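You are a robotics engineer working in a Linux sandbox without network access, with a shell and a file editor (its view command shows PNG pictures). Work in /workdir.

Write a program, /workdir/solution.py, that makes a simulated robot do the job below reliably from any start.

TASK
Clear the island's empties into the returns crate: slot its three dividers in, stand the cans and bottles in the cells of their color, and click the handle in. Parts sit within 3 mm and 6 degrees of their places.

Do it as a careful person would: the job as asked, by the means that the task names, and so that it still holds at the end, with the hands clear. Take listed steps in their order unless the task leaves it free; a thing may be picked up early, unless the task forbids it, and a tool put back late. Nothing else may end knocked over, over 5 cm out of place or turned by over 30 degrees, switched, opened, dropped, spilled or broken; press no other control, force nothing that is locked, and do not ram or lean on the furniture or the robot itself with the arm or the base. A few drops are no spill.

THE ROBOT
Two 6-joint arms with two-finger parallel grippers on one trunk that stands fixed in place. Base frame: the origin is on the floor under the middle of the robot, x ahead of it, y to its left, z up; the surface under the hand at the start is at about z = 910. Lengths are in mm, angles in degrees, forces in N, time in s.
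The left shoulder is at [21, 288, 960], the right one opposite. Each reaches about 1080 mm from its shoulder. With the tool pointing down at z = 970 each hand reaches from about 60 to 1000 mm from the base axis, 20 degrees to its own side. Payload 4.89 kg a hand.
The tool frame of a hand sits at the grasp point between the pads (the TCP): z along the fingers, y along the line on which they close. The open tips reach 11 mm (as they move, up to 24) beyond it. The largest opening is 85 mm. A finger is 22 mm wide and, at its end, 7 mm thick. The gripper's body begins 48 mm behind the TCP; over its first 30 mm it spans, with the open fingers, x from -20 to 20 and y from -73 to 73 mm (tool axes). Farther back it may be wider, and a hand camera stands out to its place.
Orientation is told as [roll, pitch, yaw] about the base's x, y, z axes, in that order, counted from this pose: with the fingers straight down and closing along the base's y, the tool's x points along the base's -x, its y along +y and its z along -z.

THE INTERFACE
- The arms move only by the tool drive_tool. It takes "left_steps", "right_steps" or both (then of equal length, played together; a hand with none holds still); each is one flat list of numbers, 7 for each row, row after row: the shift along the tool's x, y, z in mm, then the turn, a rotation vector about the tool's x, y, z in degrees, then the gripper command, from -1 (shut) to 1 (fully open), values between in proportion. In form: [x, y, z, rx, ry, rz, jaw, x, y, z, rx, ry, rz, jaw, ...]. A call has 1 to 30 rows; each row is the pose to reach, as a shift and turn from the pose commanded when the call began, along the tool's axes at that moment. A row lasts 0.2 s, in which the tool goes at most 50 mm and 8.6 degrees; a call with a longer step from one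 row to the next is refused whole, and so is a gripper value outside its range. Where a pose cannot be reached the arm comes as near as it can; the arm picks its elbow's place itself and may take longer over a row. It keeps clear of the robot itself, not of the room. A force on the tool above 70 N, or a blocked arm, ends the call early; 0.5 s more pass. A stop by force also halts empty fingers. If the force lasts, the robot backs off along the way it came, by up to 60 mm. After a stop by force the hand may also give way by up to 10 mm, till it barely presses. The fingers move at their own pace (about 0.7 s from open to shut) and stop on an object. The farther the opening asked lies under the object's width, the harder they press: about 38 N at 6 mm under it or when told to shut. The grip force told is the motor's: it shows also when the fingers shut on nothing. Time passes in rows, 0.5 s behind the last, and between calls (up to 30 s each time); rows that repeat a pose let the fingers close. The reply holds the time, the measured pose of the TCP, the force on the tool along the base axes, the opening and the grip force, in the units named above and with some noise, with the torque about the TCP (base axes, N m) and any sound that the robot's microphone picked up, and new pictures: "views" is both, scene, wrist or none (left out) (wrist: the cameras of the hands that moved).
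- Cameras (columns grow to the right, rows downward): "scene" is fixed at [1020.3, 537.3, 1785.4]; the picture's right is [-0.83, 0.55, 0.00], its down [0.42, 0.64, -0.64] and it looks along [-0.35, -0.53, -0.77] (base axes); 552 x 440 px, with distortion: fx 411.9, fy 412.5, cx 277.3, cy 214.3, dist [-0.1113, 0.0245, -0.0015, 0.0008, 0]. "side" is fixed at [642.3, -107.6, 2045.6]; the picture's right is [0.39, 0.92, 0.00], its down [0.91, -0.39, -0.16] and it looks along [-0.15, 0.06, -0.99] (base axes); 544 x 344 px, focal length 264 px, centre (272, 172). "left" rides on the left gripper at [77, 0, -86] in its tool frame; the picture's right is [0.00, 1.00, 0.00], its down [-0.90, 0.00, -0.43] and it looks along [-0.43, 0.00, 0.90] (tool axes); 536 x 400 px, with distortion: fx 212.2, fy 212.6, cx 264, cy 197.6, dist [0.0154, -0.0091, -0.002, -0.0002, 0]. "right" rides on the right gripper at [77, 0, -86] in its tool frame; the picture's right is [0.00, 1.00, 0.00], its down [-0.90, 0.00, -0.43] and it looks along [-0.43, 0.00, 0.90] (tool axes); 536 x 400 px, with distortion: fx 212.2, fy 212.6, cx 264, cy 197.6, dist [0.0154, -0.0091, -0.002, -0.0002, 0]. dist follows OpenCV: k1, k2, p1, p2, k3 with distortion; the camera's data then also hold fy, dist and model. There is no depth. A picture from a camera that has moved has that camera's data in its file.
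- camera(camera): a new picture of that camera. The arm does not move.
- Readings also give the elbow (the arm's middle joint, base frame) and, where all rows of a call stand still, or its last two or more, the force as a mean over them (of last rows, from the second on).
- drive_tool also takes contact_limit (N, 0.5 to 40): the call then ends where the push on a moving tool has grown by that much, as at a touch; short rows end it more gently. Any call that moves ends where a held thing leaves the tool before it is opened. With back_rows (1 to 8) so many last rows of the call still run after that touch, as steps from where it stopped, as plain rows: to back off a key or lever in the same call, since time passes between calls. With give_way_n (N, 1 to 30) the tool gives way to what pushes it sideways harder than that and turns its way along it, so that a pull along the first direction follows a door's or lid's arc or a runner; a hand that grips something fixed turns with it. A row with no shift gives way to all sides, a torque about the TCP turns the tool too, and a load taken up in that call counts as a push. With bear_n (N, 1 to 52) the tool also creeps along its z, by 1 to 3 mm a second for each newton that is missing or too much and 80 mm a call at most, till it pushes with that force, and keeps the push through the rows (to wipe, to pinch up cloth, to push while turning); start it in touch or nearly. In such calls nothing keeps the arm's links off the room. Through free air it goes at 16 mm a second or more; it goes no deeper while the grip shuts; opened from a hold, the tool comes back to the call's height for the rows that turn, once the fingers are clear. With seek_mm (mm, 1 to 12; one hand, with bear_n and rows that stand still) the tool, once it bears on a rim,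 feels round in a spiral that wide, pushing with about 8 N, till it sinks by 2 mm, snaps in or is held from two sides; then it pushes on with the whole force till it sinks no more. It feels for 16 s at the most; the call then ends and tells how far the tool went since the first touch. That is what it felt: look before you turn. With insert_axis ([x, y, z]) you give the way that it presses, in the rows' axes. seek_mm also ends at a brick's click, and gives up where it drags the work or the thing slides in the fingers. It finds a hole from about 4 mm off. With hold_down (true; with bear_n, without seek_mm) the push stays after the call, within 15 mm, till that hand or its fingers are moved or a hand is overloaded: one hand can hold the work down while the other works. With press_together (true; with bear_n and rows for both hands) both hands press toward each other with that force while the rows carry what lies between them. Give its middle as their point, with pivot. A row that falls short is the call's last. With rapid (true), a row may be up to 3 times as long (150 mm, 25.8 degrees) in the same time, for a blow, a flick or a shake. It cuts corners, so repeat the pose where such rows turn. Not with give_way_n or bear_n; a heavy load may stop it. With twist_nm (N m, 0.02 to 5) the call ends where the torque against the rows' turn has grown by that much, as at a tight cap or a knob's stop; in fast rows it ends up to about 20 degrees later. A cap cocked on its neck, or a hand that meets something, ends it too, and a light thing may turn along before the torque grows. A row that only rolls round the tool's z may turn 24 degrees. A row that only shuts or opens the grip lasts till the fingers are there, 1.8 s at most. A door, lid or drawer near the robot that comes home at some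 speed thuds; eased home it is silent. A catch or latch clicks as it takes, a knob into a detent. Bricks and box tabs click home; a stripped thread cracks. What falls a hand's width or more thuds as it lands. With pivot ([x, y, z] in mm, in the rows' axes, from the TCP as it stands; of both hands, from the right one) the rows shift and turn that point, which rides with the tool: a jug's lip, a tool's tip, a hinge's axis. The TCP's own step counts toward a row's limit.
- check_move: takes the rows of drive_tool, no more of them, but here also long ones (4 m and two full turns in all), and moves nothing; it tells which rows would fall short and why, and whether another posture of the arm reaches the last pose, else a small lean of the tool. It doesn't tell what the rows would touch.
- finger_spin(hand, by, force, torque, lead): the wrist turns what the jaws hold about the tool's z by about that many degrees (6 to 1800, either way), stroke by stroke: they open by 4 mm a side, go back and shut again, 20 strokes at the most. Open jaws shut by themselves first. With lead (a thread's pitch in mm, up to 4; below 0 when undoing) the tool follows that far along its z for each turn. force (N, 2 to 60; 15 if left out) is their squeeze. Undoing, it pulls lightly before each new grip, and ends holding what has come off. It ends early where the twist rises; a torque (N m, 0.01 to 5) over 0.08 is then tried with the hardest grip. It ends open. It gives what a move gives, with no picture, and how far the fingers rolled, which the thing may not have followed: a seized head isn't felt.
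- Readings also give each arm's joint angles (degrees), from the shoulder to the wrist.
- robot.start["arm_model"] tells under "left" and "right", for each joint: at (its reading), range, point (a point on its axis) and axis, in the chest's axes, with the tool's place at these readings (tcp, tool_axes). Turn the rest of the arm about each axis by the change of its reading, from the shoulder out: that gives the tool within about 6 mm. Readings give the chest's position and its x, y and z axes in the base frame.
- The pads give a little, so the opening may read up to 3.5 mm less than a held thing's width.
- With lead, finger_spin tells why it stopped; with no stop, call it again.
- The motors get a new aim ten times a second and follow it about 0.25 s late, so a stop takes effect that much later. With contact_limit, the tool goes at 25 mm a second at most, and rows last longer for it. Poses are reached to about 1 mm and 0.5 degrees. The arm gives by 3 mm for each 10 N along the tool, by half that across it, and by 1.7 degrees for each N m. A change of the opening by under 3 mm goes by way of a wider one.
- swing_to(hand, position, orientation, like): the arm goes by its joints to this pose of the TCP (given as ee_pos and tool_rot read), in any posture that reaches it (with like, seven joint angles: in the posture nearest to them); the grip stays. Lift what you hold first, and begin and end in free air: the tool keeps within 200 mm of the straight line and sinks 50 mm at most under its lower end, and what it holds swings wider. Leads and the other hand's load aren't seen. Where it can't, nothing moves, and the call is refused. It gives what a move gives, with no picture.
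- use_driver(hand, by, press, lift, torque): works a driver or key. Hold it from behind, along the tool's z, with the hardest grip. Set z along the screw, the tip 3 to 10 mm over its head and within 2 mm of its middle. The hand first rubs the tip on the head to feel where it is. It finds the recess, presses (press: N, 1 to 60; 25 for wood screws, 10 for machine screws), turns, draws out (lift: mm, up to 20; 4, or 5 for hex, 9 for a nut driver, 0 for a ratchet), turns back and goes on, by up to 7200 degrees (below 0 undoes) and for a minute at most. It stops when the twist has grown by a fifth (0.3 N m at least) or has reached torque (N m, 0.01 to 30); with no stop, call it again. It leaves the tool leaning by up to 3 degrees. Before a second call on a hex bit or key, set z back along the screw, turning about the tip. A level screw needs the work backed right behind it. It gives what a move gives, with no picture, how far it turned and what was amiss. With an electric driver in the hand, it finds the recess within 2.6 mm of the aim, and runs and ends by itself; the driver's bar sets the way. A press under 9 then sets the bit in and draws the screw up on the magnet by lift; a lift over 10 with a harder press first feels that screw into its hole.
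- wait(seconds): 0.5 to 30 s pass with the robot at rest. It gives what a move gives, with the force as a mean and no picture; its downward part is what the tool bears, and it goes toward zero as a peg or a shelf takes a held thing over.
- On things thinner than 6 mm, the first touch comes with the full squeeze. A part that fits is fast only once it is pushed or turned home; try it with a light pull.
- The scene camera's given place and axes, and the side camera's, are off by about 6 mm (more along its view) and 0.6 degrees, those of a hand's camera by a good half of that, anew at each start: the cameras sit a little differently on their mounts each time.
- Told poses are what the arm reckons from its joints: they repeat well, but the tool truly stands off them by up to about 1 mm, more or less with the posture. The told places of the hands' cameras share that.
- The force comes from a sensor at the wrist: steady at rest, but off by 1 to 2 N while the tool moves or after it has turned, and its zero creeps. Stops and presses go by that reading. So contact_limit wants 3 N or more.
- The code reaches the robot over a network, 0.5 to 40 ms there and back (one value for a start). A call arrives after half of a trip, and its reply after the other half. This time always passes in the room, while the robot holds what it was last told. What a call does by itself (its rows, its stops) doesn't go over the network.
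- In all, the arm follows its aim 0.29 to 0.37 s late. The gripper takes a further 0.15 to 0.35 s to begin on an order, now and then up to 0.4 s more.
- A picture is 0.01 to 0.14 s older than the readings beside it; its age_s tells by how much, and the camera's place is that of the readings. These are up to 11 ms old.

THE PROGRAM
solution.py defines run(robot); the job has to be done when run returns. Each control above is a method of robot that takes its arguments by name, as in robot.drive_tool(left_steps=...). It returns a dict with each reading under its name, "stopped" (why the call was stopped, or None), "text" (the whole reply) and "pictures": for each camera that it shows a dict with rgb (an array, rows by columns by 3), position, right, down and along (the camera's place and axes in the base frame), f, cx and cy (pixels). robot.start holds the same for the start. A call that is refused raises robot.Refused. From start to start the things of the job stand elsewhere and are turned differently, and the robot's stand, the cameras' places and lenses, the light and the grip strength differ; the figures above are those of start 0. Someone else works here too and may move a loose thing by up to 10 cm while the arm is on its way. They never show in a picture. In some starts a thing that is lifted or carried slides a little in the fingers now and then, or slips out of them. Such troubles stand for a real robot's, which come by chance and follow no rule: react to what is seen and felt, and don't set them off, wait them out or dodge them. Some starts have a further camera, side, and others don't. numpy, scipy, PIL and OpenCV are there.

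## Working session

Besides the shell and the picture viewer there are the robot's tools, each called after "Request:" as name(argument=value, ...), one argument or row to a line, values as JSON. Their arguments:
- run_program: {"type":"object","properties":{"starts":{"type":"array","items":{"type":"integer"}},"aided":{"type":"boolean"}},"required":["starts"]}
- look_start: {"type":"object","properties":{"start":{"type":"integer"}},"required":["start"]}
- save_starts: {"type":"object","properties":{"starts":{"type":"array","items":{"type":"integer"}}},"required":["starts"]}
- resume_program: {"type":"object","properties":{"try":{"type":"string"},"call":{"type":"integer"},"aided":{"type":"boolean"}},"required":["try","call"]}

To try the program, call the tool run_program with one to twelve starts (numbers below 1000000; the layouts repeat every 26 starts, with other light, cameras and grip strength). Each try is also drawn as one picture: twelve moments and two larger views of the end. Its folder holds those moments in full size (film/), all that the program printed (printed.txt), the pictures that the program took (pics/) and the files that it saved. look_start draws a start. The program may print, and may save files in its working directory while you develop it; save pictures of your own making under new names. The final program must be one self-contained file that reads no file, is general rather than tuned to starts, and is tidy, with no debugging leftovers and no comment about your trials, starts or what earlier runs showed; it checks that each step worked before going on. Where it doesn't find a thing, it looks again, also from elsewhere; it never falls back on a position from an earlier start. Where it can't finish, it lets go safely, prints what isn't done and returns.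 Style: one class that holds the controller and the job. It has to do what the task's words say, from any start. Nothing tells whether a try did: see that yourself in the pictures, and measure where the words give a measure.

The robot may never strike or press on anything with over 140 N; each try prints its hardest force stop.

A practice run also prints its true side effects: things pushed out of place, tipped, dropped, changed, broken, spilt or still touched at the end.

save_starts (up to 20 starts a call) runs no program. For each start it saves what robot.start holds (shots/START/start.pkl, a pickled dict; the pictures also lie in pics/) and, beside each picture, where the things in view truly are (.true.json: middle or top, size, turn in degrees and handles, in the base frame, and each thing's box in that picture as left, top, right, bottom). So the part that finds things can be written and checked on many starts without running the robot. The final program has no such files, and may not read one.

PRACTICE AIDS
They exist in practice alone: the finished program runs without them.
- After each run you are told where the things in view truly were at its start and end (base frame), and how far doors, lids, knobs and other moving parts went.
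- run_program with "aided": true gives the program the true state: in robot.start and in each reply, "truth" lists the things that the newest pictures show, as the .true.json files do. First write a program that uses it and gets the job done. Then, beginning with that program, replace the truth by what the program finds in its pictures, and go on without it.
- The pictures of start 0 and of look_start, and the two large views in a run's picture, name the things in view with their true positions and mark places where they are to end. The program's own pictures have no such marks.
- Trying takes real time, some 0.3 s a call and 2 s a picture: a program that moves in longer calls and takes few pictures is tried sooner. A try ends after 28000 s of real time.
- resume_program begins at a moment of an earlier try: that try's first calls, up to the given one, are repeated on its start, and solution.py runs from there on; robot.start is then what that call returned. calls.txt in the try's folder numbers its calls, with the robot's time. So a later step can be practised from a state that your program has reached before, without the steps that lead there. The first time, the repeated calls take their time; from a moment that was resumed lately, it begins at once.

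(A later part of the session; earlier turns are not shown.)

```bash
cd /workdir && cat src/a_geom.py src/b_plan.py
```

```text
"""Packs the returns crate: dividers in, cans and bottles into their cells, handle clicked in.

Lengths are in mm, angles in degrees, forces in N. A pose is a 4 x 4 matrix in the base frame.
"""
import heapq
from collections import Counter
from functools import partial, reduce
from itertools import combinations, cycle, product, takewhile
from types import SimpleNamespace as Record

import cv2
import numpy as np
from scipy import ndimage
from scipy.spatial.distance import cdist
from scipy.spatial.transform import Rotation

# ------------------------------------------------------------------------------------ poses

UP = np.array([0.0, 0.0, 1.0])
DOWN = np.diag([-1.0, 1.0, -1.0, 1.0])   # a tool that points down
OVER = np.diag([1.0, -1.0, -1.0, 1.0])   # half a turn about a thing's length


def pose(place=(0, 0, 0), turn=(0, 0, 0)):
    """The pose with this place and this rotation vector."""
    result = np.eye(4)
    result[:3, :3] = cv2.Rodrigues(np.radians(np.array(turn, float)))[0]
    result[:3, 3] = place
    return result


def yawed(angle, place=(0, 0, 0)):
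    return pose(place, (0, 0, angle))


def shifted(frame, shift):
    result = frame.copy()
    result[:3, 3] += shift
    return result


def inverse(frame):
    return np.linalg.inv(frame)


def apply(frame, points):
    return np.asarray(points, float) @ frame[:3, :3].T + frame[:3, 3]


def turn_of(frame):
    return Rotation.from_matrix(frame[:3, :3]).as_rotvec(degrees=True)


def yaw_of(frame):
    return np.degrees(np.arctan2(frame[1, 0], frame[0, 0]))


def lean_of(frame):
    return np.degrees(np.arccos(np.clip(frame[2, 2], -1, 1)))


def norm(vectors):
    return np.sqrt(np.einsum("...i,...i", vectors, vectors))


def unit(vectors):
    return vectors / np.maximum(norm(vectors), 1e-9)[..., None]


def wrap(angle, period=360):
    return (angle + period / 2) % period - period / 2


def apart(first, second):
    """The distance and the angle between two poses."""
    change = inverse(first) @ second
    return norm(change[:3, 3]), norm(turn_of(change))


def line(first, last, step=20.0, step_angle=6.0):
    """Evenly spaced poses behind `first`, up to `last`."""
    change = inverse(first) @ last
    shift, turn = change[:3, 3], turn_of(change)
    count = int(max(1, np.ceil(norm(shift) / step), np.ceil(norm(turn) / step_angle)))
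    return [first @ pose(shift * k / count, turn * k / count) for k in range(1, count + 1)]


def chain(poses, step=20.0):
    """The poses with straight lines between them."""
    return [poses[0]] + [p for a, b in zip(poses, poses[1:]) for p in line(a, b, step)]


# ----------------------------------------------------------------------------------- things

TABLE = 910.0
FLOOR, RIM, POST = 9.0, 54.0, 217.0      # heights in the crate
PITCH = 79.0                             # from cell to cell
COLUMN = {"red": -PITCH, "green": 0.0, "bottle": PITCH}
ROUND = tuple(COLUMN)
CANS = ("red", "green")
DIVIDERS = ("long", "short")
SLIM = (*DIVIDERS, "handle")
LOOSE = (*ROUND, "handle")                # what can be set down anywhere
HALF_LENGTH = {"long": 115.0, "short": 75.5, "handle": 132.0}
FOOT = {"crate": 0.0, "block": 0.0, "long": 31.0, "short": 31.0, "handle": 9.0,
        "red": 61.0, "green": 61.0, "bottle": 100.0}


def box(centre, half):
    return Record(shape="box", centre=np.array(centre, float), half=np.array(half, float))


def drum(radius, low, high, middle=(0, 0)):
    return Record(shape="drum", centre=np.array([*middle, (low + high) / 2]),
                  half=np.array([radius, radius, (high - low) / 2]))


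def relief(heights):
    """A solid that rises to these heights on a grid of 10 mm."""
    empty = np.arange(0, 400, 10) >= heights[..., None]
    return Record(shape="relief", centre=np.zeros(3), half=10.0 * np.array(empty.shape),
                  distances=ndimage.distance_transform_edt(empty, 10) - 7)


def lathe(*rings):
    """Points on rings, each given by radius and height."""
    return np.array([(r * np.cos(a), r * np.sin(a), z) for r, z in rings
                     for a in np.radians(np.arange(0, 360, 10))])


SOLIDS = {
    "crate": [box((0, 0, 4), (124, 84.5, 4))]
    + [box((0, s * 80.5, 27), (124, 4, 27)) for s in (-1, 1)]
    + [box((s * 120, 0, 27), (4, 84.5, 27)) for s in (-1, 1)]
    + [box((s * 120, 0, 135.5), (4, 18, 81.5)) for s in (-1, 1)],
    "island": [box((465, 1500, -450.5), (465, 1500, 450))],
    "block": [box((0, 0, 4), (75, 66.5, 4))]
    + [box((x, y, 18), (10, 8, 10)) for x in (-50, 50) for y in (46, 11, -24)],
    "long": [box((0, 0, 0), (115, 2.5, 31))],
    "short": [box((0, 0, 0), (75.5, 2.5, 31))],
    "handle": [box((0, 0, 0), (125.5, 5.5, 8.5))]
    + [box((s * 128.6, 0, 0), (3.1, 10.5, 8.5)) for s in (-1, 1)],
    "red": [drum(33, -61, 49), drum(28, 49, 61)],
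    "green": [drum(33, -61, 49), drum(28, 49, 61)],
    "bottle": [drum(32, -100, 58), drum(25, 58, 76), drum(15.5, 76, 104)],
}


def make_thing(kind, frame, solids=None):
    return Record(kind=kind, pose=frame, solids=solids or SOLIDS[kind], views=[],
                  seat=None, fallen=False, seatings=0)


def without(things, *left_out):
    return [t for t in things if not any(t is other for other in left_out)]


def solid_distance(solid, points):
    """Signed distance of points, given in the thing's frame, from one of its solids."""
    if solid.shape == "relief":
        return ndimage.map_coordinates(solid.distances, points.T / 10, order=1, mode="nearest").T
    over = np.abs(points - solid.centre)
    if solid.shape == "drum":
        over = np.stack([norm(over[..., :2]), over[..., 2]], -1) - solid.half[1:]
    else:
        over = over - solid.half
    return norm(np.maximum(over, 0)) + np.minimum(over.max(-1), 0)


def clearances(centres, radii, things, cap=60.0):
    """How far each sphere stays from the nearest thing, up to `cap`."""
    points, sizes = centres.reshape(-1, 3), np.broadcast_to(radii, centres.shape[:-1]).ravel()
    result = np.full(len(points), cap)
    low = np.flatnonzero(points[:, 2] - sizes < TABLE + 260 + cap)
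    x, y, size = points[low, 0], points[low, 1], sizes[low]
    for thing in things:
        reach = max(norm(np.abs(s.centre) + s.half) for s in thing.solids) + cap
        near = low[np.hypot(x - thing.pose[0, 3], y - thing.pose[1, 3]) < reach + size]
        if len(near):
            local = (points[near] - thing.pose[:3, 3]) @ thing.pose[:3, :3]
            distance = np.min([solid_distance(s, local) for s in thing.solids], 0)
            result[near] = np.minimum(result[near], distance - sizes[near])
    return result.reshape(centres.shape[:-1])


def passage(solid, eye, points, grow):
    """How much of each line of sight runs through a solid; all is in the thing's frame."""
    if solid.shape == "relief":
        return (solid_distance(solid, np.linspace(points, eye, 25)) < -5).sum(0)
    origin, rays, half = eye - solid.centre, points - eye + 1e-9, solid.half + grow
    ends = (np.multiply.outer((-1, 1), np.copysign(half, rays)) - origin) / rays
    if solid.shape == "drum":
        square = np.square(rays[:, :2]).sum(1)
        middle = -(rays * origin)[:, :2].sum(1) / square
        spread = middle ** 2 - (norm(origin[..., :2]) ** 2 - half[0] ** 2) / square
        ends[:, :, 0] = middle + np.sqrt(np.maximum(spread, 0)) * [[-1], [1]]
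    first, last = reduce(np.maximum, ends[0].T, 0), reduce(np.minimum, ends[1].T, 1)
    return np.maximum(last - first, 0) * norm(rays)


def hidden(eye, points, things, grow=0.0):
    """Which points the things, grown by so much, hide from the eye."""
    result = np.zeros(len(points), bool)
    for thing in things:
        into = inverse(thing.pose)
        for solid in thing.solids:
            result |= passage(solid, apply(into, eye), apply(into, points), grow) > 0.3
    return result


def skin(solid, spacing=16.0):
    """Points along the edges of a box or all round a drum."""
    axes = [np.linspace(-h, h, int(2 * h / spacing) + 2) for h in solid.half]
    if solid.shape == "drum":
        return solid.centre + lathe(*[(solid.half[0], z) for z in axes[2]])[::3]
    grid = np.array(list(product(*axes)))
    return solid.centre + grid[(np.abs(grid) > solid.half - 1e-6).sum(1) >= 2]


SKIN = {kind: np.concatenate([skin(solid) for solid in SOLIDS[kind]])
        for kind in SOLIDS if kind != "island"}

# ------------------------------------------------------------------------------------- arms

HANDS = ("left", "right")
OTHER = {"left": "right", "right": "left"}
SIDE = {"left": 1.0, "right": -1.0}
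SHOULDER = {hand: np.array([60.0, 420.0 * SIDE[hand], 960.0]) for hand in HANDS}
UPPER_ARM, FOREARM, WRIST_ASIDE, WRIST_AHEAD, TOOL_LENGTH = 425.0, 392.0, 134.0, 100.0, 242.0
OPEN = 85.0
ARM_RADII = np.r_[np.repeat([72, 72, 74, 78, 78, 62, 60, 59, 58, 57, 55, 52], 2), [46] * 4, 0]
PARK = {hand: pose((310, 300 * SIDE[hand], 1380)) @ DOWN for hand in HANDS}


def tip_of(gap):
    """How far the finger tips reach beyond the TCP at this opening."""
    return np.sqrt(57.15 ** 2 - (gap / 2 - 5) ** 2) - 32.7


def hand_spheres(gap):
    """Spheres (x, y, z, radius) in the tool frame: of the fingers, and of the rest of the hand."""
    y, tip = gap / 2, tip_of(gap)
    finger = [(8, y + 3.5, tip - 3.3, 3.5), (6, y + 6, tip - 11, 6), (6, y + 6, tip - 21, 6),
              (6, y + 6, tip - 31, 6), (6, y + 9, tip - 45, 9), (5, y + 21, tip - 47, 9)]
    knuckle, hinge = np.array([y + 21, tip - 47]), np.array([52 + gap / 8, -62 - gap * gap / 360])
    finger += [(4, *(knuckle + (hinge - knuckle) * k / 3), 10) for k in (1, 2, 3)]
    finger += [(11, y / 2 + 10, tip / 2 - 63, 9)]
    fingers = np.concatenate([np.array(finger) * (a, b, 1, 1) for a in (-1, 1) for b in (-1, 1)])
    body = [(0, 14, -65, 21), (0, -14, -65, 21), (0, 28, -88, 24), (0, -28, -88, 24),
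            (0, 0, -108, 38), (0, 0, -130, 41), (0, 0, -155, 45), (0, 0, -185, 46),
            (0, 0, -215, 46), (83, 10, -100, 22), (83, -10, -100, 22), (55, 0, -116, 22),
            (18, 0, -102, 22), (-42, 0, -170, 10)]
    body += [(-46, side, z, 17) for side in (-6, 6) for z in (-94, -112)]
    return fingers, np.array(body, float)


def arm_posture(hand, poses):
    """For tool poses: the slack to the arm's limits, and sphere centres along its links."""
    side, along = SIDE[hand], poses[:, :3, 2]
    wrist = poses[:, :3, 3] - TOOL_LENGTH * along - SHOULDER[hand]
    radial = norm(wrist[:, :2])
    heading = (np.arctan2(wrist[:, 1], wrist[:, 0])
               + side * np.arcsin(WRIST_ASIDE / np.maximum(radial, WRIST_ASIDE)))
    ahead = np.stack([np.cos(heading), np.sin(heading), 0 * heading], 1)
    across = np.cross(UP, ahead)
    link = np.cross(along, across)
    bend = np.degrees(np.arcsin(np.minimum(norm(link), 1)))
    link = unit(link)
    end = wrist - WRIST_AHEAD * link + side * WRIST_ASIDE * across
    span = norm(end)
    opening = (UPPER_ARM ** 2 + span ** 2 - FOREARM ** 2) / (2 * UPPER_ARM * span)
    rise = np.arctan2(end[:, 2], (end * ahead).sum(1)) + np.arccos(np.clip(opening, -1, 1))
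    elbow = UPPER_ARM * (np.cos(rise)[:, None] * ahead + np.sin(rise)[:, None] * UP)
    roll = np.degrees(np.arccos(np.clip(-(poses[:, :3, 0] * link).sum(1), -1, 1)))
    inward = -side * across
    centres = [elbow * k + inward * d for k in (0.3, 0.48, 0.65, 0.83, 1) for d in (120, 165)]
    centres += [elbow + (end - elbow) * k / 6 + inward * d for k in range(7) for d in (-25, 15)]
    centres += [end + inward * 70, wrist - 105 * link, wrist - 50 * link, wrist - 10 * along]
    centres += [47 * ahead + 235 * inward - 60 * UP]  # the shoulder's corner, below the island's top
    slack = np.stack([812 - span, 3 * (171 - roll),
                      np.min([span - 200, radial - 190, 3 * (bend - 18)], 0)], 1)
    return slack, np.stack(centres, 1) + SHOULDER[hand]


def robot_spheres(hand, tool, gap):
    """All spheres (x, y, z, radius) of one arm with its hand."""
    spheres = np.concatenate(hand_spheres(gap)) + (0, 0, 0, 4)
    spheres[:, :3] = apply(tool, spheres[:, :3])
    return np.concatenate([spheres, np.c_[arm_posture(hand, tool[None])[1][0], ARM_RADII]])


PARKED = {hand: robot_spheres(hand, PARK[hand], OPEN)[::2] for hand in HANDS}


def margins(hand, poses, gap, things, load=None, other_arm=None):
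    """For each pose, the room left at the joints and around arm, hand, fingers and load."""
    poses = np.asarray(poses)
    slack, arm = arm_posture(hand, poses)
    if slack.min() < 0:
        return slack
    groups = [(arm, ARM_RADII + 6)]
    fingers, body = hand_spheres(gap)
    for spheres in [body + (0, 0, 0, 3), fingers] + ([] if load is None else [load]):
        centres = spheres[:, :3] @ poses[:, :3, :3].transpose(0, 2, 1) + poses[:, None, :3, 3]
        groups.append((centres, spheres[:, 3]))
    centres = np.concatenate([c for c, _ in groups], 1)
    radii = np.concatenate([r for _, r in groups])
    starts = np.cumsum([0] + [len(r) for _, r in groups[:-1]])
    room = np.minimum.reduceat(clearances(centres, radii, things), starts, 1)
    if other_arm is None:
        other_arm = PARKED[OTHER[hand]]
    some = np.r_[:starts[2], starts[2]:len(radii):5]
    own = np.r_[starts[1]:starts[2], starts[2]:len(radii):5]
    upper = np.concatenate([arm[:, :10:2], (arm[:, :1] - 0.3 * arm[:, 8:9]) / 0.7], 1)
    to_other = cdist(centres[:, some].reshape(-1, 3), other_arm[:, :3]) - other_arm[:, 3]
    to_other = to_other.reshape(len(poses), len(some), -1)
    to_own = norm(centres[:, own, None] - upper[:, None]) - ARM_RADII[0]
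    to_robot = np.minimum((to_other.min(2) - radii[some]).min(1) - 30,
                          (to_own.min(2) - radii[own]).min(1) - 10)
    return np.c_[slack, to_robot, room]


def tightness(room):
    """A cost for each row of margins: nothing when all is roomy, infinite on a touch."""
    cost = (100 / (np.clip(room, 0, 50) + 3) - 100 / 53).sum(-1)
    return np.where(room.min(-1) < 0, np.inf, cost)


def to_state(hand, tool):
    """A tool pose as place, yaw (as the wrist has to wind to it) and lean."""
    x, y, z, w = Rotation.from_matrix((tool @ DOWN)[:3, :3]).as_quat()
    wrist = tool[:3, 3] - TOOL_LENGTH * tool[:3, 2] - SHOULDER[hand]
    heading = np.degrees(np.arctan2(wrist[1], wrist[0])
                         + SIDE[hand] * np.arcsin(min(1, WRIST_ASIDE / norm(wrist[:2]))))
    link = np.cross(tool[:3, 2], yawed(heading)[:3, 1])
    roll = np.degrees(np.arctan2(-link @ tool[:3, 1], -link @ tool[:3, 0]))
    yaw = heading + roll + wrap(2 * np.degrees(np.arctan2(z, w)) - heading - roll)
    return np.r_[tool[:3, 3], yaw, turn_of(yawed(-yaw) @ tool @ DOWN)[:2]]


def from_state(state):
    return yawed(state[3], state[:3]) @ pose(turn=(state[4], state[5], 0)) @ DOWN


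def state_line(first, last, step):
    change = last - first
    count = int(max(1, np.ceil(norm(change[:3]) / step),
                    np.ceil((abs(change[3]) + norm(change[4:])) / (step / 4.5))))
    return [from_state(first + change * k / count) for k in range(1, count + 1)]
< truncated lines 350-549 >
...al, to try one after the other while the thing catches on an edge."""
    offsets = list(product((-4, 4), (-4, 4) if kind in ROUND else (0,)))
    return [pose((x, y, 0)) for x, y in [(0, 0)] * 3 + offsets]


def misplacement(thing, frame):
    """How far the thing, or the worse of its ends, is from sitting at this pose."""
    reach = HALF_LENGTH.get(thing.kind, 0)
    ends = apply(inverse(frame) @ thing.pose, [(-reach, 0, 0), (reach, 0, 0)])
    return norm(np.abs(ends) - (reach, 0, 0)).max()


def load_spheres(kind, in_hand):
    """Spheres all over a held thing, in the tool frame, with room for it to slide down."""
    points = apply(in_hand, SKIN[kind] - 7 * UP * (SKIN[kind][:, 2:] < 0))
    return np.c_[points, np.full(len(points), 7.0)]


def way_costs(hand, ways, gap, things, other_arm=None):
    """A cost for each way, a row of tool poses: the tighter the higher, infinite if it can't be."""
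    ways = np.array(ways)
    slack = arm_posture(hand, ways.reshape(-1, 4, 4))[0].reshape(len(ways), -1)
    able = (slack.min(1) >= 0) & (ways[:, :, 2, 2].max(1) < -0.2)
    costs = np.full(len(ways), np.inf)
    if able.any():
        room = margins(hand, ways[able].reshape(-1, 4, 4), gap, things, None, other_arm)
        costs[able] = tightness(room.reshape(able.sum(), ways.shape[1], -1).min(1))
    return costs


def over_crate(places, things):
    """Which of the places are within the crate's outline."""
    crate = next(t for t in things if t.kind == "crate")
    return (np.abs(apply(inverse(crate.pose), places))[..., :2] < SOLIDS["crate"][0].half[:2]).all(-1)


def pick_options(hand, thing, grip, things):
    """Ways to take the thing with this grip, the cheapest first."""
    turns = turns_of(thing.kind) @ pose(turn=(grip.cant, 0, 0))
    lift = LIFT * UP * (2 if thing.kind != "crate" and over_crate(thing.pose[:3, 3], things) else 1)
    ways = [[tool @ APPROACH, tool @ HALF_BACK, tool, shifted(tool, lift)]
            for tool in thing.pose @ turns @ grip.pose]
    costs = way_costs(hand, ways, grip.opening, without(things, thing))
    return cheapest(Record(cost=c, turn=t, tools=w, lift=lift) for c, t, w in zip(costs, turns, ways))


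def place_options(hand, kind, grip, goal, things):
    """Ways to bring a thing to the goal with this grip, the cheapest first."""
    options, turns = [], turns_of(kind)
    for way in entries(kind, goal):
        tools = goal.pose @ np.array(chain(way, 27.0)) @ turns[:, None] @ grip.pose
        tools = np.concatenate([tools, tools[:, -1:] @ [HALF_BACK, APPROACH]], 1)
        costs = way_costs(hand, tools, grip.width + 12, things)
        options += [Record(cost=c, way=way @ t, tools=w) for c, t, w in zip(costs, turns, tools)]
    return cheapest(options)


def plan_carry(thing, goal, things):
    """The best way for one hand to carry the thing to the goal, or None."""
    plans, others = [], without(things, thing)
    for grip, hand in product(grips(thing.kind), HANDS):
        if len(plans) > 1 and grip.cost > min(plan.cost for plan in plans):
            break
        if grip.cant and goal.seat is not None:
            continue
        picks = pick_options(hand, thing, grip, things)
        places = picks and place_options(hand, thing.kind, grip, goal, others)
        plans += [Record(cost=grip.cost + pick.cost + place.cost, hand=hand, thing=thing, grip=grip,
                         pick=pick, place=place, goal=goal, onward=None)
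                  for pick in picks[:1] for place in places[:1]]
    for plan in cheapest(plans)[:4]:
        hand, grip, load = plan.hand, plan.grip, load_spheres(thing.kind, inverse(plan.grip.pose))
        if (find_route(hand, plan.pick.tools[0], PARK[hand], grip.opening, things) and
                find_route(hand, plan.pick.tools[-1], plan.place.tools[0], grip.width, others, load)):
            return plan
    return None


def onward_grips(hand, thing, goal, things):
    """The grips with which this hand can bring the thing to the goal, each with the cost of that."""
    found, others = [grip for grip in grips(thing.kind) if not grip.cant], without(things, thing)
    for grip in found:
        place = best_of(place_options(hand, thing.kind, grip, goal, others))
        grip.cost += place.cost if place else np.inf
    return cheapest(found)


def plan_meeting(giver, in_hand, onward, things):
    """Where a hand best holds out a thing for the other to take with one of the grips, or None."""
    meetings, taker = [], OTHER[giver]
    leans = [(-45, 0), (45, 0)] + [(0, pitch) for pitch in range(-125, 126, 25)]
    for heading, lean in product(range(0, 360, 15), leans):
        frame = yawed(heading, MEETING) @ pose(turn=(*lean, 0))
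        tool = frame @ inverse(in_hand)
        cost = way_costs(giver, [[tool, tool @ FAR_BACK]], OPEN, things)[0]
        if np.isfinite(cost) and SIDE[taker] * tool[1, 2] > 0.4:
            choices = [(grip, turn, frame @ turn @ grip.pose) for grip in onward
                       for turn in (np.eye(4), yawed(180))]
            costs = way_costs(taker, [[target @ FAR_BACK] for *_, target in choices], OPEN, things,
                              robot_spheres(giver, tool, OPEN))
            costs += way_costs(taker, [[target] for *_, target in choices], OPEN, things)
            for (grip, turn, target), more in zip(choices, costs):
                own, other = robot_spheres(giver, tool, OPEN), robot_spheres(taker, target, grip.opening)
                room = (cdist(own[:, :3], other[:, :3]) - own[:, 3:] - other[:, 3]).min(keepdims=True)
                meetings.append(Record(cost=cost + more + grip.cost + 4 * tightness(room - 8)[0],
                                       tool=tool, grip=grip, turn=turn))
    return best_of(meetings)


def plan_handover(thing, goal, things):
    """The best way for one hand to take a slim thing and pass it on to be seated, or None."""
    plans = []
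    for hand in HANDS:
        onward = onward_grips(OTHER[hand], thing, goal, things)
        plans += [Record(cost=grip.cost + pick.cost + onward[0].cost, hand=hand, thing=thing,
                         grip=grip, pick=pick, goal=goal, onward=onward)
                  for grip in grips(thing.kind) + side_grips(thing.kind) if onward
                  for pick in pick_options(hand, thing, grip, things)]
    plans = cheapest(plans)[:10]
    for plan in plans:
        meeting = plan_meeting(plan.hand, inverse(plan.grip.pose), plan.onward, things)
        plan.cost += meeting.cost / 2 if meeting else np.inf
    return best_of(plans)


def free_spots(thing, things):
    """Goals on the open island for the thing, the handiest first."""
    island = next(t for t in things if t.kind == "island")
    headings = [0] if thing.kind in ROUND else range(0, 180, 30)
    frames = np.array([yawed(a, (x, y, TABLE + FOOT[thing.kind])) for a in headings
                       for x in range(330, 931, 30) for y in range(-600, 601, 30)])
    outline = np.array([apply(frame, SKIN[thing.kind][::5]) for frame in frames])
    inland = solid_distance(island.solids[0], apply(inverse(island.pose), outline - 450 * UP))
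    room = clearances(outline, 0.0, without(things, thing, island), 90.0).min(1)
    reach = np.min([norm(frames[:, :3, 3] - SHOULDER[hand]) for hand in HANDS], 0)
    cost = np.maximum(reach - 720, 0) / 3 + norm(frames[:, :3, 3] - thing.pose[:3, 3]) / 15 - room
    spots = []
    for k in np.argsort(cost):
        if room[k] > 25 and inland[k].max() < -50 and len(spots) < 14 and all(
                sum(apart(frames[k], spot.pose)) > 85 for spot in spots + [thing]):
            spots.append(Record(pose=frames[k], seat=None))
    return spots


def plan_detour(moved, thing, goal, things):
    """The best way to set `moved` down so that the thing can then go to the goal, or None."""
    home, plans = moved.pose, []
    for spot in free_spots(moved, things):
        plan = plan_carry(moved, spot, things)
        moved.pose = spot.pose
        onward = plan and plan_carry(thing, goal, things)
        moved.pose = home
        if onward:
            plan.cost = max(plan.cost, onward.cost) + 10
            plans.append(plan)
        if len(plans) == 2:
            break
    return best_of(plans)


def packing_cost(frame, things):
    """The cost of serving the most awkward seat, with the crate standing so.

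    A divider can't be set down on the way, so the hand that seats it also has to reach it.
    """
    fixed = [t for t in things if t.kind in ("island", "clutter")] + [make_thing("crate", frame)]
    worst = 0.0
    for kind in (*DIVIDERS, *LOOSE):
        waiting = [t for t in things if t.kind == kind and t.seat is None]
        for goal, thing in zip(open_goals(kind, frame, things), waiting):
            best = np.inf
            for grip, hand in product(grips(kind), HANDS):
                if max(worst, grip.cost) < best and not grip.cant:
                    picks = [Record(cost=0)] if kind in LOOSE else pick_options(hand, thing, grip, fixed)
                    places = picks and place_options(hand, kind, grip, goal, fixed)
                    best = min([best] + [grip.cost + picks[0].cost + place.cost for place in places])
            worst = max(worst, best)
    return worst


def in_lane(thing, lane):
    """Whether the thing is in the way of a crate that goes through these poses."""
    swept = np.array([apply(frame, SKIN["crate"][::3]) for frame in lane])
    return thing.kind != "island" and thing.seat is None and clearances(swept, 0.0, [thing]).min() < 28


def hinders(thing, drag):
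    """Whether the thing is in the way of the crate or of the arm that draws it."""
    room = margins(drag.hand, drag.pick.tools + drag.way, drag.grip.opening, [thing])
    return in_lane(thing, drag.lane) or room[:, -3:].min() < 12


def drag_options(crate, lane, things):
    """Ways to hold the crate by a wall and draw it, with what is seated in it, along the lane."""
    cargo = [crate] + [t for t in things if t.seat is not None]
    before, things = things + [make_thing("crate", crate.pose)], without(things, *cargo)
    after = things + [make_thing(t.kind, lane[-1] @ inverse(crate.pose) @ t.pose) for t in cargo]
    for grip, hand in product(grips("crate"), HANDS):
        for pick in pick_options(hand, crate, grip, before):
            way = [frame @ pick.turn @ grip.pose for frame in lane]
            cost = way_costs(hand, [way], grip.opening, things)[0] + grip.cost + pick.cost
            cost += way_costs(hand, [[way[-1], way[-1] @ APPROACH]], grip.opening, after)[0]
            yield Record(cost=cost, hand=hand, thing=crate, grip=grip, pick=pick, lane=lane, way=way)


def plan_drag(crate, things):
    """The best way to draw the crate to where all seats are in reach; None if there is no need."""
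    present = packing_cost(crate.pose, things)
    if present < 32:
        return None
    loose = [t for t in things if t.kind in LOOSE and t.seat is None]
    fixed, lanes = without(things, crate, *loose), []
    for x, y, angle in product(range(-360, 1, 30), range(-160, 161, 40), range(-40, 41, 20)):
        frames = line(crate.pose, shifted(crate.pose, (x, y, 0)) @ yawed(angle), 40, 10)
        if not any(in_lane(t, frames) for t in fixed):
            reach = np.mean([norm(frames[-1][:3, 3] - SHOULDER[hand]) for hand in HANDS])
            cost = 5 * sum(in_lane(t, frames) for t in loose) + abs(reach - 780) / 5
            lanes.append(Record(frames=frames, cost=cost))
    plans = cheapest(best_of(drag_options(crate, lane.frames, fixed)) for lane in cheapest(lanes)[:30])
    for plan in plans:
        plan.packing = packing_cost(plan.lane[-1], things)
        plan.cost += 2 * plan.packing + 5 * sum(hinders(t, plan) for t in loose)
    return best_of(plan for plan in plans if plan.packing < present - 8)


def plan_clearing(drag, hindering, things):
    """The best way to set one of the hindering things down clear of the drag, or None."""
    reserved, plans = things + [make_thing("crate", frame) for frame in drag.lane], []
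    for thing in hindering:
        spots = [spot for spot in free_spots(thing, reserved)
                 if not hinders(make_thing(thing.kind, spot.pose), drag)]
        plans += [plan_carry(thing, spot, things) for spot in spots[:4]]
    return best_of(plans)


def plan_making_room(thing, things):
    """A way to take the thing's nearest loose neighbour well away from it, or None."""
    zone = make_thing("clutter", pose(thing.pose[:3, 3]), [drum(170, -200, 200)])
    loose = [t for t in without(things, thing) if t.kind in LOOSE and t.seat is None]
    for other in sorted(loose, key=lambda t: apart(t.pose, thing.pose)[0]):
        if clearances(other.pose[None, :3, 3], 0.0, [zone])[0] < 20:
            spots = free_spots(other, things + [zone])[:4]
            if plan := best_of(plan_carry(other, spot, things) for spot in spots):
                return plan
    return None


def sighting(centre, side, slant, yaw, distance):
    """The tool pose from which the hand's camera looks at a place, from this side and so aslant."""
    return (yawed(side, centre) @ pose(turn=(0, slant, 0)) @ yawed(yaw) @ DOWN
            @ pose(-EYE - distance * SIGHT))


def showing(hand, in_hand):
    """The tool pose in which a hand shows a thing, and those from which the other looks at it."""
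    tool = pose(turn=(-20 * SIDE[hand], 0, 0)) @ DOWN
    return (shifted(tool, MEETING - (tool @ in_hand)[:3, 3]),
            [sighting(MEETING, -side * SIDE[hand], 35, 90 * SIDE[hand], 320) for side in (92, 135)])


def view_options(hand, thing, things, distance, lean):
    """Tool poses from which the hand's camera sees the thing, about so far off and so aslant."""
    slants = [(0, 0)] + list(product((15, 30, 45, 60), range(0, 360, 30)))
    choices = list(product(slants, range(0, 360, 30), (0, 60, 140, 260)))
    centre, others = thing.pose[:3, 3], without(things, thing)
    poses = np.array([sighting(centre, side, slant, yaw, distance + more)
                      for (slant, side), yaw, more in choices])
    costs = np.array([abs(slant - lean) / 6 + more / 20 for (slant, _), _, more in choices])
    able = arm_posture(hand, poses)[0].min(1) > 15
    poses, costs = poses[able], costs[able]
    if not able.any():
        return []
    costs += tightness(margins(hand, poses, OPEN, things) - 15) / 2
    if thing.kind in SLIM:  # its ends and its height show only from the side
        sights = np.abs(unit((inverse(thing.pose) @ poses @ [*EYE, 1])[:, :3]))
        costs += 12 * sights[:, 0] + 20 * np.maximum(0.45 - sights[:, 1], 0)
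    points, options = apply(thing.pose, SKIN[thing.kind][::3]), []
    for k in np.argsort(costs)[:200]:
        x, y, z = (apply(inverse(poses[k]), points) - EYE).T
        missed = hidden(apply(poses[k], EYE), points + UP, others)
        missed |= (x > 0.3 * z) | (x < -0.65 * z) | (np.abs(y) > z)
        options.append(Record(cost=costs[k] + 14 * missed.mean(), hand=hand, tool=poses[k]))
    return cheapest(options)
```

```bash
cd /workdir && sed -n 345,440p src/a_geom.py; sed -n 1,120p src/b_plan.py
```

```text
def state_line(first, last, step):
    change = last - first
    count = int(max(1, np.ceil(norm(change[:3]) / step),
                    np.ceil((abs(change[3]) + norm(change[4:])) / (step / 4.5))))
    return [from_state(first + change * k / count) for k in range(1, count + 1)]


def waypoints(hand, first, last):
    """States above both ends of a route and drawn back toward the shoulder."""
    states = []
    for own, far in ((first, last), (last, first)):
        back = unit((SHOULDER[hand] - own[:3]) * (1, 1, 0))
        aside = np.cross(UP, back)
        for rise, pull, slide in ((35, 0, 0), (80, 0, 0), (140, 0, 0), (210, 0, 0), (280, 0, 0),
                                  (20, 70, 0), (70, 50, 0), (140, 100, 0), (220, 170, 0),
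                                  (160, 280, 0), (290, 330, 0), (30, 30, 90), (30, 30, -90),
                                  (90, 110, 180), (90, 110, -180), (160, -120, 0)):
            place = own[:3] + rise * UP + pull * back + slide * aside
            states.append(np.r_[place, own[3:]])
            if rise >= 140:
                states += [np.r_[place, far[3:]], np.r_[place, (own[3] + far[3]) / 2, 0, 0]]
    return states


def scattered(first, last, count):
    """Random states around both ends of a route, for ways out of a tight corner."""
    random = np.random.default_rng(count)
    spread = random.uniform(0.2, 1.5, (count, 1)) * (90, 90, 70, 35, 16, 16)
    steps = random.normal((0, 0, 0.8, 0, 0, 0), 1, (count, 6)) * spread
    return [*(first + steps), *(last + steps)]


def search_route(states, room_at, escape):
    """The cheapest free way from the first state to the second by any others, or None."""
    ends = [room_at([from_state(state)]) for state in states[:2]]

    def length(a, b):
        change = states[a] - states[b]
        return norm(change[:3]) + 1.5 * abs(change[3]) + 3 * norm(change[4:])

    def price(a, b):
        poses = np.array(state_line(states[a], states[b], 12.0))
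        room = room_at(poses)
        for end, own in enumerate(ends):  # near an end, it may be as tight as it is there
            if end in (a, b) and own.min() < 1:
                close = norm(poses[:, :3, 3] - states[end][:3]) < (60 if end else escape)
                count = min(room.shape[1], own.shape[1])
                room[close, :count] += np.maximum(1 - own[0, :count], 0)
        return length(a, b) + 25 + 4 * tightness(room).sum()

    def rest(node):
        return (node != 1) * (2 * length(node, 1) + arrival)

    arrival = 16 * tightness(np.maximum(ends[1], 1)).sum()
    parent, queue = {}, [(0.0, True, 0.0, 0, 0)]
    while queue and 1 not in parent:
        _, priced, cost, node, before = heapq.heappop(queue)
        if node in parent:
            continue
        if not priced:
            cost += price(before, node)
            if np.isfinite(cost):
                heapq.heappush(queue, (cost + rest(node), True, cost, node, before))
            continue
        parent[node] = before
        for after in set(range(len(states))) - set(parent):
            guess = cost + 1.3 * length(node, after) + 25 + rest(after)
            heapq.heappush(queue, (guess, False, cost, after, node))
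    if 1 not in parent:
        return None
    poses, node = [], 1
    while node:
        poses = state_line(states[parent[node]], states[node], 34.0) + poses
        node = parent[node]
        poses = [from_state(states[node])] * bool(node) + poses
    return poses


def find_route(hand, start, goal, gap, things, load=None, other_arm=None):
    """A free way between two tool poses as a list of poses, or None."""
    def room_at(poses):
        return margins(hand, poses, gap, things, load, other_arm) - 3

    if margins(hand, [goal], gap, things, None, other_arm).min() < -3:
        return None
    states = [to_state(hand, start), to_state(hand, goal)]
    for more, escape in ((waypoints(hand, *states), 60), (scattered(*states, 80), 60),
                         (scattered(*states, 200), 60), ([], 350)):
        states += [state for state in more if room_at([from_state(state)]).min() > 2]
        if route := search_route(states, room_at, escape):
            return route
    return None


# ------------------------------------------------------------------------- grips and seats

HALF_BACK, APPROACH, FAR_BACK = (pose((0, 0, -back)) for back in (25, 50, 120))
LIFT = 34.0
MEETING = np.array([460.0, 0.0, 1290.0])  # where one hand shows or passes a thing to the other
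EYE = np.array([77.0, 0.0, -86.0])       # the hand's camera in the tool frame
SIGHT = unit(np.array([-0.11, 0.0, 1.0]))  # the middle of its view past the fingers


def cheapest(options):
    return sorted((o for o in options if o and np.isfinite(o.cost)), key=lambda o: o.cost)


def best_of(options):
    return next(iter(cheapest(options)), None)


def grip_at(point, back, tilt, width, opening, cost=0.0, cant=0, roll=0):
    """A way to hold a thing: the tool tilts about the jaws' line, `back` behind a point on it.

    A grip that also cants sideways reaches farther, but only serves to move the thing nearer.
    One that rolls a quarter turn round the thing's length takes it where it lies on its side.
    """
    tool = pose(turn=(roll, 0, 0)) @ pose(point, (0, -tilt, 0)) @ pose((0, 0, back)) @ DOWN
    play = (6, 4, 0, 20, 0, 10) if roll else (12, 0, 24, 0, 14, 0)  # how the thing can slide in it
    return Record(pose=tool, width=width, opening=opening, cant=cant, play=play,
                  cost=cost + (tilt / 20) ** 2 + max(tilt, 0) / 15)


def grips(kind):
    """The ways to hold a thing of this kind, the best first."""
    if kind in DIVIDERS:
        places = (0, -20, 20, -62, 62) if kind == "long" else (-30, 30, -42, 42, -52, 52)
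        found = [grip_at((x, 0, 17.5), 8, tilt, 5, 24, abs(x) / 8 + 10 * (abs(x) > 50))
                 for x in places for tilt in range(-40, 31, 10)]
    elif kind == "handle":
        found = [grip_at((x, 0, abs(tilt) / 5.5 - 2.5), 20, tilt, 12, 34, abs(x) / 5)
                 for x in (0, -40, 40) for tilt in range(-50, 41, 10)]
        found += [grip_at((x, 0, abs(tilt) / 5.5 - 2.5), 20 + abs(cant) / 3.5, tilt, 12, 26,
                          8 + abs(x) / 30 + cant ** 2 / 6, cant) for x in (0, -105, 105)
                  for tilt in range(-40, 41, 20) for cant in (-12, -7, -2, 2, 7, 12)]
    elif kind == "crate":
        found = [grip_at((0, y, z), 12, tilt, 8, 44, z / 30)
                 for y in (-120, 120) for z in (90, 130) for tilt in (-65, -50, 50, 65)]
        for grip in found:               # by a post, from its side
            grip.pose = yawed(90) @ grip.pose
        found += [grip_at((x, y, 38), 10, tilt, 8, 44, abs(x) / 20)
                  for x in (0, -79, 79) for y in (-80.5, 80.5) for tilt in range(-60, 61, 15)]
    elif kind == "bottle":
        found = [grip_at((0, 0, 98), 8, tilt, 30, 60) for tilt in range(-75, 76, 15)]
    else:
        found = [grip_at((0, 0, 37), 0, tilt, 65, OPEN) for tilt in range(-75, 76, 15)]
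    return cheapest(found)


def side_grips(kind):
    """The ways to take a slim thing that lies on its side, by its upper and lower edge."""
    width, back = (18, 17.5) if kind == "handle" else (62, 16)
    places = (-20, 20, -45, 45, 0) if kind == "short" else (-65, 65, 0, -95, 95)
    return cheapest(grip_at((x, 0, abs(tilt) / 5.5), back - abs(cant) * width / 115, tilt, width,
                            width + 12, number + abs(cant) / 2, cant, roll)
                    for number, x in enumerate(places) for tilt in range(-30, 31, 15)
                    for cant in (0, -8, 8) for roll in (-90, 90))


def turns_of(kind):
    """The turns about its own z that leave a thing's shape as it is."""
    return np.array([yawed(a) for a in range(0, 360, 15 if kind in ROUND else 180)])


def seats(kind):
    """Where things of this kind belong, in the crate's frame."""
    if kind in ROUND:
        return [pose((COLUMN[kind], s * PITCH / 2, FLOOR + FOOT[kind])) for s in (-1, 1)]
    if kind == "short":
        return [yawed(90, (s * PITCH / 2, 0, FLOOR + FOOT[kind])) for s in (-1, 1)]
    return [pose((0, 0, FLOOR + FOOT[kind] if kind == "long" else POST - 11))]


def open_goals(kind, frame, things):
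    """The seats for this kind that are still empty, in a crate that stands at this pose."""
    filled = [thing.seat for thing in things if thing.kind == kind]
    return [Record(pose=frame @ seat, seat=number)
            for number, seat in enumerate(seats(kind)) if number not in filled]


def entries(kind, goal):
    """Ways into the goal, each as poses of the thing relative to it.

    A slim thing only just fits lengthwise. So one end goes in first and nudges the crate, and then
    the other swings in: between the posts, past the rim or, for the handle, outside its post.
    """
    def swung(end, shift, turn):
        pivot = np.array([HALF_LENGTH[kind] * end, 0, -21 * (kind == "short")])
        return pose(pivot + shift, turn) @ pose(-pivot)

    if kind in ROUND or goal.seat is None:
        return [[pose((0, 0, LIFT if goal.seat is None else 80)), np.eye(4)]]
    if kind == "long":
        steps = ((-10, 47, 60, 24), (-3.5, 12, 60, 11), (1.5, 12, 60, 10), (3.5, 11, 60, 6.5),
                 (2.7, 0, 60, 0), (2.7, 0, 0, 0))
        return [[swung(1, (x, y * s, z), (0, 0, angle * s)) for x, y, z, angle in steps] for s in (-1, 1)]
    if kind == "short":
        steps = ((-3.5, 75, 10), (-3.5, 39, 10), (3, 38, 10), (3, 36, 0), (2, 0, 0))
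    else:
        steps = ((4.5, 36, 6), (4.5, 14, 6), (-2.5, 14, 6), (-3.5, 13, 0), (-2, 0, 0))
    return [[swung(s, (x * s, 0, z), (0, angle * s, 0)) for x, z, angle in steps] for s in (-1, 1)]


def sidesteps(kind):
    """Small offsets from the goal, to try one after the other while the thing catches on an edge."""
    offsets = list(product((-4, 4), (-4, 4) if kind in ROUND else (0,)))
    return [pose((x, y, 0)) for x, y in [(0, 0)] * 3 + offsets]


def misplacement(thing, frame):
    """How far the thing, or the worse of its ends, is from sitting at this pose."""
    reach = HALF_LENGTH.get(thing.kind, 0)
```

```bash
cd /workdir && sed -n 1,300p src/e_job.py
```

```text
# ---------------------------------------------------------------------------------- the job

STAGES = (("long",), ("short",), ("green", "red", "bottle"), ("handle",))
NAMES = {"long": "long divider", "short": "short divider", "green": "green can", "red": "red can",
         "bottle": "bottle", "handle": "handle", "crate": "crate"}
SURVEYS = (                              # the left tool's places and forward leans, for two rounds
    (((600, 170, 1320), 22), ((470, 320, 1370), 10)),
    (((450, 200, 1330), 16), ((660, 330, 1340), 16)))
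MOST_TRIES = 24                          # looks and carries for the things of one kind
UNSEEN = (make_thing("island", pose((150, -1500, TABLE))),     # kept clear of till it is mapped
          make_thing("clutter", pose((900, 0, TABLE)), [box((0, 0, 0), (560, 900, POST + 8))]))


class CratePacker:
    """Controls the robot and does the job. A step that goes wrong raises RuntimeError."""

    def __init__(self, robot):
        self.robot, self.readings = robot, robot.start
        self.aim = {hand: self.tool(hand) for hand in HANDS}
        self.opening = dict.fromkeys(HANDS, OPEN)
        self.cameras = {name: Record(name=name, mount=np.eye(4), white=None)
                        for name in robot.start["pictures"]}
        self.things, self.crate, self.hold = list(UNSEEN), None, None
        self.surveys, self.tries = cycle(SURVEYS), Counter()

    # ---- moving

    def tool(self, hand):
        frame = pose(self.readings[hand + "_ee_pos"])
        angles = self.readings[hand + "_tool_rot"]
        frame[:3, :3] = Rotation.from_euler("xyz", angles, degrees=True).as_matrix()
        return frame @ DOWN

    def gap(self, hand):
        return float(np.clip(self.readings[hand + "_finger_gap"], 0, OPEN))

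    def drive(self, hand, poses, **options):
        """Drives the tool through the poses; tells why it stopped early, if it did."""
        while poses:
            poses = line(self.aim[hand], poses[0], 45, 8) + poses[1:]
            part, poses, rows = poses[:30], poses[30:], []
            for step in inverse(self.aim[hand]) @ np.array(part):
                rows += [*step[:3, 3], *turn_of(step), 2 * self.opening[hand] / OPEN - 1]
            steps = {hand + "_steps": [float(number) for number in rows]}
            self.readings = self.robot.drive_tool(**steps, **options)
            self.aim[hand] = self.tool(hand) if self.readings["stopped"] else part[-1]
            if self.hold and self.hold.hand == hand:
                self.hold.thing.pose = self.tool(hand) @ self.hold.pose
            if self.readings["stopped"]:
                return self.readings["stopped"]
        return None

    def settle(self, hand, goal):
        """Brings the tool, which is at rest in free air, exactly to a pose close by."""
        self.aim[hand] = self.tool(hand)
        self.drive(hand, line(self.aim[hand], goal, 8, 3) + [goal] * 2)

    def feel_to(self, hand, goal, limit=7.0):
        """Goes straight toward the goal until a touch; tells how far from the goal it ended."""
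        self.drive(hand, line(self.aim[hand], goal, 4, 2) + [goal], contact_limit=limit)
        return sum(apart(self.tool(hand), goal))

    def route(self, hand, goal):
        things, load, other = self.things, None, OTHER[hand]
        other_arm = robot_spheres(other, self.tool(other), self.gap(other))
        if self.hold:
            held, things = self.hold.thing, without(things, self.hold.thing)
            if self.hold.hand == hand:
                load = load_spheres(held.kind, self.hold.pose)
            else:
                other_arm = np.concatenate([other_arm, load_spheres(held.kind, held.pose)])
        return find_route(hand, self.tool(hand), goal, self.gap(hand), things, load, other_arm)

    def move(self, hand, goal, route=None):
        """Takes the tool to the goal, clear of everything."""
        route = route or self.route(hand, goal)
        if not route:
            raise RuntimeError(f"the {hand} hand has no free way")
        stopped = self.drive(hand, route + [goal] * 2)
        if not stopped and sum(apart(self.tool(hand), goal)) > 8:
            stopped = self.drive(hand, [goal] * 5)
        if stopped or sum(apart(self.tool(hand), goal)) > 8:
            self.aim[hand] = self.tool(hand)
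            raise RuntimeError(f"the {hand} hand didn't arrive: {stopped or 'it fell short'}")

    def go_to_first(self, choices):
        """Of choices (hand, tool pose, option), takes the first with a free way; gives its option."""
        for hand, goal, option in choices:
            self.park(OTHER[hand])
            route = self.route(hand, goal)
            if route:
                self.move(hand, goal, route)
                return option
        raise RuntimeError("no hand has a free way")

    def park(self, hand):
        if sum(apart(self.tool(hand), PARK[hand])) > 10:
            self.move(hand, PARK[hand])

    def set_jaws(self, hand, opening):
        if opening != self.opening[hand]:
            self.opening[hand] = opening
            self.drive(hand, [self.aim[hand]])

    # ---- looking

    def snap(self, camera):
        if camera in HANDS:
            self.drive(camera, [self.aim[camera]], views="wrist")
            reply = self.readings
        else:
            reply = self.robot.camera(camera=camera)
        tools, gaps = ({hand: read(hand) for hand in HANDS} for read in (self.tool, self.gap))
        return make_view(self.cameras[camera], reply["pictures"][camera], tools, gaps)

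    def look_at(self, thing, hands, distance, lean, taken=()):
        """A close picture of the thing, from another side than the views already taken."""
        options = [o for hand in hands for o in view_options(hand, thing, self.things, distance, lean)]
        for option in options:
            way, turn = apart(self.tool(option.hand), option.tool)
            option.cost += way / 300 + turn / 90
            for way, turn in (apart(view.tool @ pose(EYE), option.tool @ pose(EYE)) for view in taken):
                option.cost += max(0, 200 - way) / 20 + max(0, 90 - turn) / 6
        hand = self.go_to_first((o.hand, o.tool, o) for o in cheapest(options)[:5]).hand
        self.set_jaws(hand, OPEN)
        return self.snap(hand)

    def look_round(self, thing, hands, distance, lean, count):
        """Close pictures of the thing from several sides."""
        taken = []
        for _ in range(count):
            taken.append(self.look_at(thing, hands, distance, lean, taken))
        return taken

    def overview(self, hands=HANDS):
        """Pictures of the whole island, from the fixed cameras and these hands."""
        for hand in HANDS:
            self.park(hand)
        views = [self.snap(camera) for camera in self.cameras if camera not in HANDS]
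        survey = next(self.surveys)
        for hand in hands:
            self.set_jaws(hand, OPEN)
            views.append(self.snap(hand))
            for (x, y, z), lean in survey:
                goal = pose((x, y * SIDE[hand], z), (0, -lean, 0)) @ DOWN
                if route := self.route(hand, goal):
                    self.move(hand, goal, route)
                    views.append(self.snap(hand))
            self.park(hand)
        return views

    def calibrate(self, hand, views):
        """Learns how the hand's camera sits, from the crate in these and new views; gives the new."""
        own, taken = [view for view in views if view.camera.name == hand], []
        for lean in (20, 35):
            taken += self.look_round(self.crate, [hand], 330, lean, 4)
            if fit_mount(own + taken[-4:], self.crate, without(self.things, *UNSEEN)):
                return taken
            own = []
            self.locate_crate(taken)
        raise RuntimeError(f"the {hand} camera's pictures of the crate don't agree")

    def discover(self):
        """Finds the island and the crate, calibrates the cameras on it and finds the other things."""
        for _ in range(3):
            views = self.overview()
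            for camera in self.cameras.values():
                camera.white = island_colour([view for view in views if view.camera is camera])
            known = [find_island(views)]
            for frame in likely_poses("crate", scan(views, known), 1):
                for view in best_views(make_thing("crate", frame), views):
                    known += confirm("crate", [frame], [view], known, 2 - len(known))
            if len(known) == 2:
                break
        else:
            raise RuntimeError("the crate isn't to be seen")
        self.crate = known[1]
        self.things = [*known, find_clutter(views, known), UNSEEN[1]]
        for hand in HANDS:
            views += self.calibrate(hand, views)
        for view in views:
            if view.tool is None:
                align(view, self.crate, known)
        self.things = known
        self.take_stock(views, ("block", *DIVIDERS, *CANS), ("bottle", "handle"))
        if any(map(self.missing, ROUND + SLIM)):
            self.look_again()

    def of_kind(self, *kinds):
        return [thing for kind in kinds for thing in self.things if thing.kind == kind]

    def missing(self, kind):
        return (1 if kind == "block" else len(seats(kind))) - len(self.of_kind(kind))

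    def take_stock(self, views, *rounds):
        """Finds the missing things of each round's kinds, if upright, and maps what else is about."""
        self.things = without(self.things, *self.of_kind("clutter"))
        for kinds in rounds:
            found = scan(views, self.things)
            for kind in filter(self.missing, kinds):
                frames = upright_poses(kind, found, self.things, self.missing(kind) + 3)
                self.things += confirm(kind, frames, views, self.things, self.missing(kind))
        self.things.append(find_clutter(views, self.things))

    def hunt(self, kind, views):
        """Finds a lost thing however it lies, by close looks where the views hint at it; gives these."""
        known, taken = without(self.things, *self.of_kind("clutter")), []
        for guess in fallen_guesses(kind, views, self.crate, known):
            taken += self.look_round(guess, HANDS, 250, 30, 3)
            if thing := fit_fallen(guess, taken[-3:], known):
                self.things.append(thing)
                break
        return taken

    def look_again(self, stuck=()):
        """Surveys the island anew, and more closely round the things of the kinds that are stuck."""
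        views = self.overview()
        self.locate_crate(views)
        for thing in self.waiting(("block", *SLIM, *ROUND)):
            shown, thing.views = best_views(thing, views), []
            lost = thing.fallen or track(thing, shown, self.things, PLAY[thing.kind]) < SURE
            if lost and thing.kind != "block":
                self.things = without(self.things, thing)
        self.take_stock(views, ("block", *CANS), ("bottle",))
        close = [view for kind in SLIM + ROUND if self.missing(kind) for view in self.hunt(kind, views)]
        for thing in self.waiting(stuck):
            close += self.look_round(thing, HANDS, 330, 40, 3)
        if close:
            self.take_stock(views + close)

    def locate_crate(self, views):
        """Measures the crate, and seeks it nearby if it isn't where it was."""
        if not self.check_crate(best_views(self.crate, views)):
            frames = [shifted(self.crate.pose, (x, y, 0))
                      for x, y in product(range(-100, 101, 25), repeat=2)]
            crates = confirm("crate", frames, views, [], 1)
            if not crates:
                raise RuntimeError("the crate isn't to be seen")
            self.move_crate(crates[0].pose)

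    def move_crate(self, frame):
        """Notes a new pose of the crate and of what is seated in it."""
        self.crate.pose = frame
        for thing in self.things:
            if thing.seat is not None:
                thing.pose = frame @ seats(thing.kind)[thing.seat]

    def check_crate(self, views):
        """Measures the crate; tells whether the views show it."""
        before = self.crate.pose
        seen = track(self.crate, views, self.things, (10, 10, 0, 0, 0, 3)) > 0.75 * SURE
        self.move_crate(self.crate.pose if seen else before)
        return seen

    def measure(self, thing, view):
        """Measures the thing in this and the camera's earlier views; tells whether it is there."""
        before, views = thing.pose, [v for v in thing.views if v.camera is view.camera] + [view]
        search(thing, views, self.things, FALLEN_PLAY if thing.fallen else PLAY[thing.kind])
        seen = edge_scores(thing, [view], self.things, thing.pose[None])[0] > SURE
        thing.pose, thing.views = (thing.pose, views) if seen else (before, [])
        return seen

    def inspect(self, thing, hand):
        if not self.measure(thing, self.look_at(thing, [hand], 250, 25)):
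            raise RuntimeError(f"the {NAMES[thing.kind]} isn't where it was")

    # ---- handling

    def holds(self, hand, kind, width):
        if kind in CANS:
            return self.readings[hand + "_finger_force"] > 2
        return abs(self.gap(hand) - width) < 1.2 + width / 25

    def close_on(self, hand, kind, width):
        """Shuts the jaws on a thing, on a can gently as it dents; tells whether they hold it."""
        for opening in (width + 3, width - 0.2, width - 3.3) if kind in CANS else (0.0,):
            self.set_jaws(hand, opening)
        return self.holds(hand, kind, width)

    def withdraw(self, hand, opening, back=APPROACH):
        """Opens the jaws so far and draws the hand back."""
        self.set_jaws(hand, min(opening, OPEN))
        self.drive(hand, line(self.aim[hand], self.aim[hand] @ back, 10))

    def release(self):
        hold, self.hold = self.hold, None
        self.withdraw(hold.hand, hold.grip.width + 12)

    def seize(self, hand, thing, grip, target):
        """Feels the hand from just behind the target to it, and grips the thing there."""
        self.settle(hand, target @ APPROACH)
        if self.feel_to(hand, target) > 3 or not self.close_on(hand, thing.kind, grip.width):
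            self.withdraw(hand, grip.opening, inverse(self.aim[hand]) @ target @ APPROACH)
            raise RuntimeError(f"the fingers missed the {NAMES[thing.kind]}")
        self.hold = Record(hand=hand, thing=thing, grip=grip, pose=inverse(grip.pose),
                           home=self.aim[hand] @ inverse(grip.pose))
        thing.views = []
```

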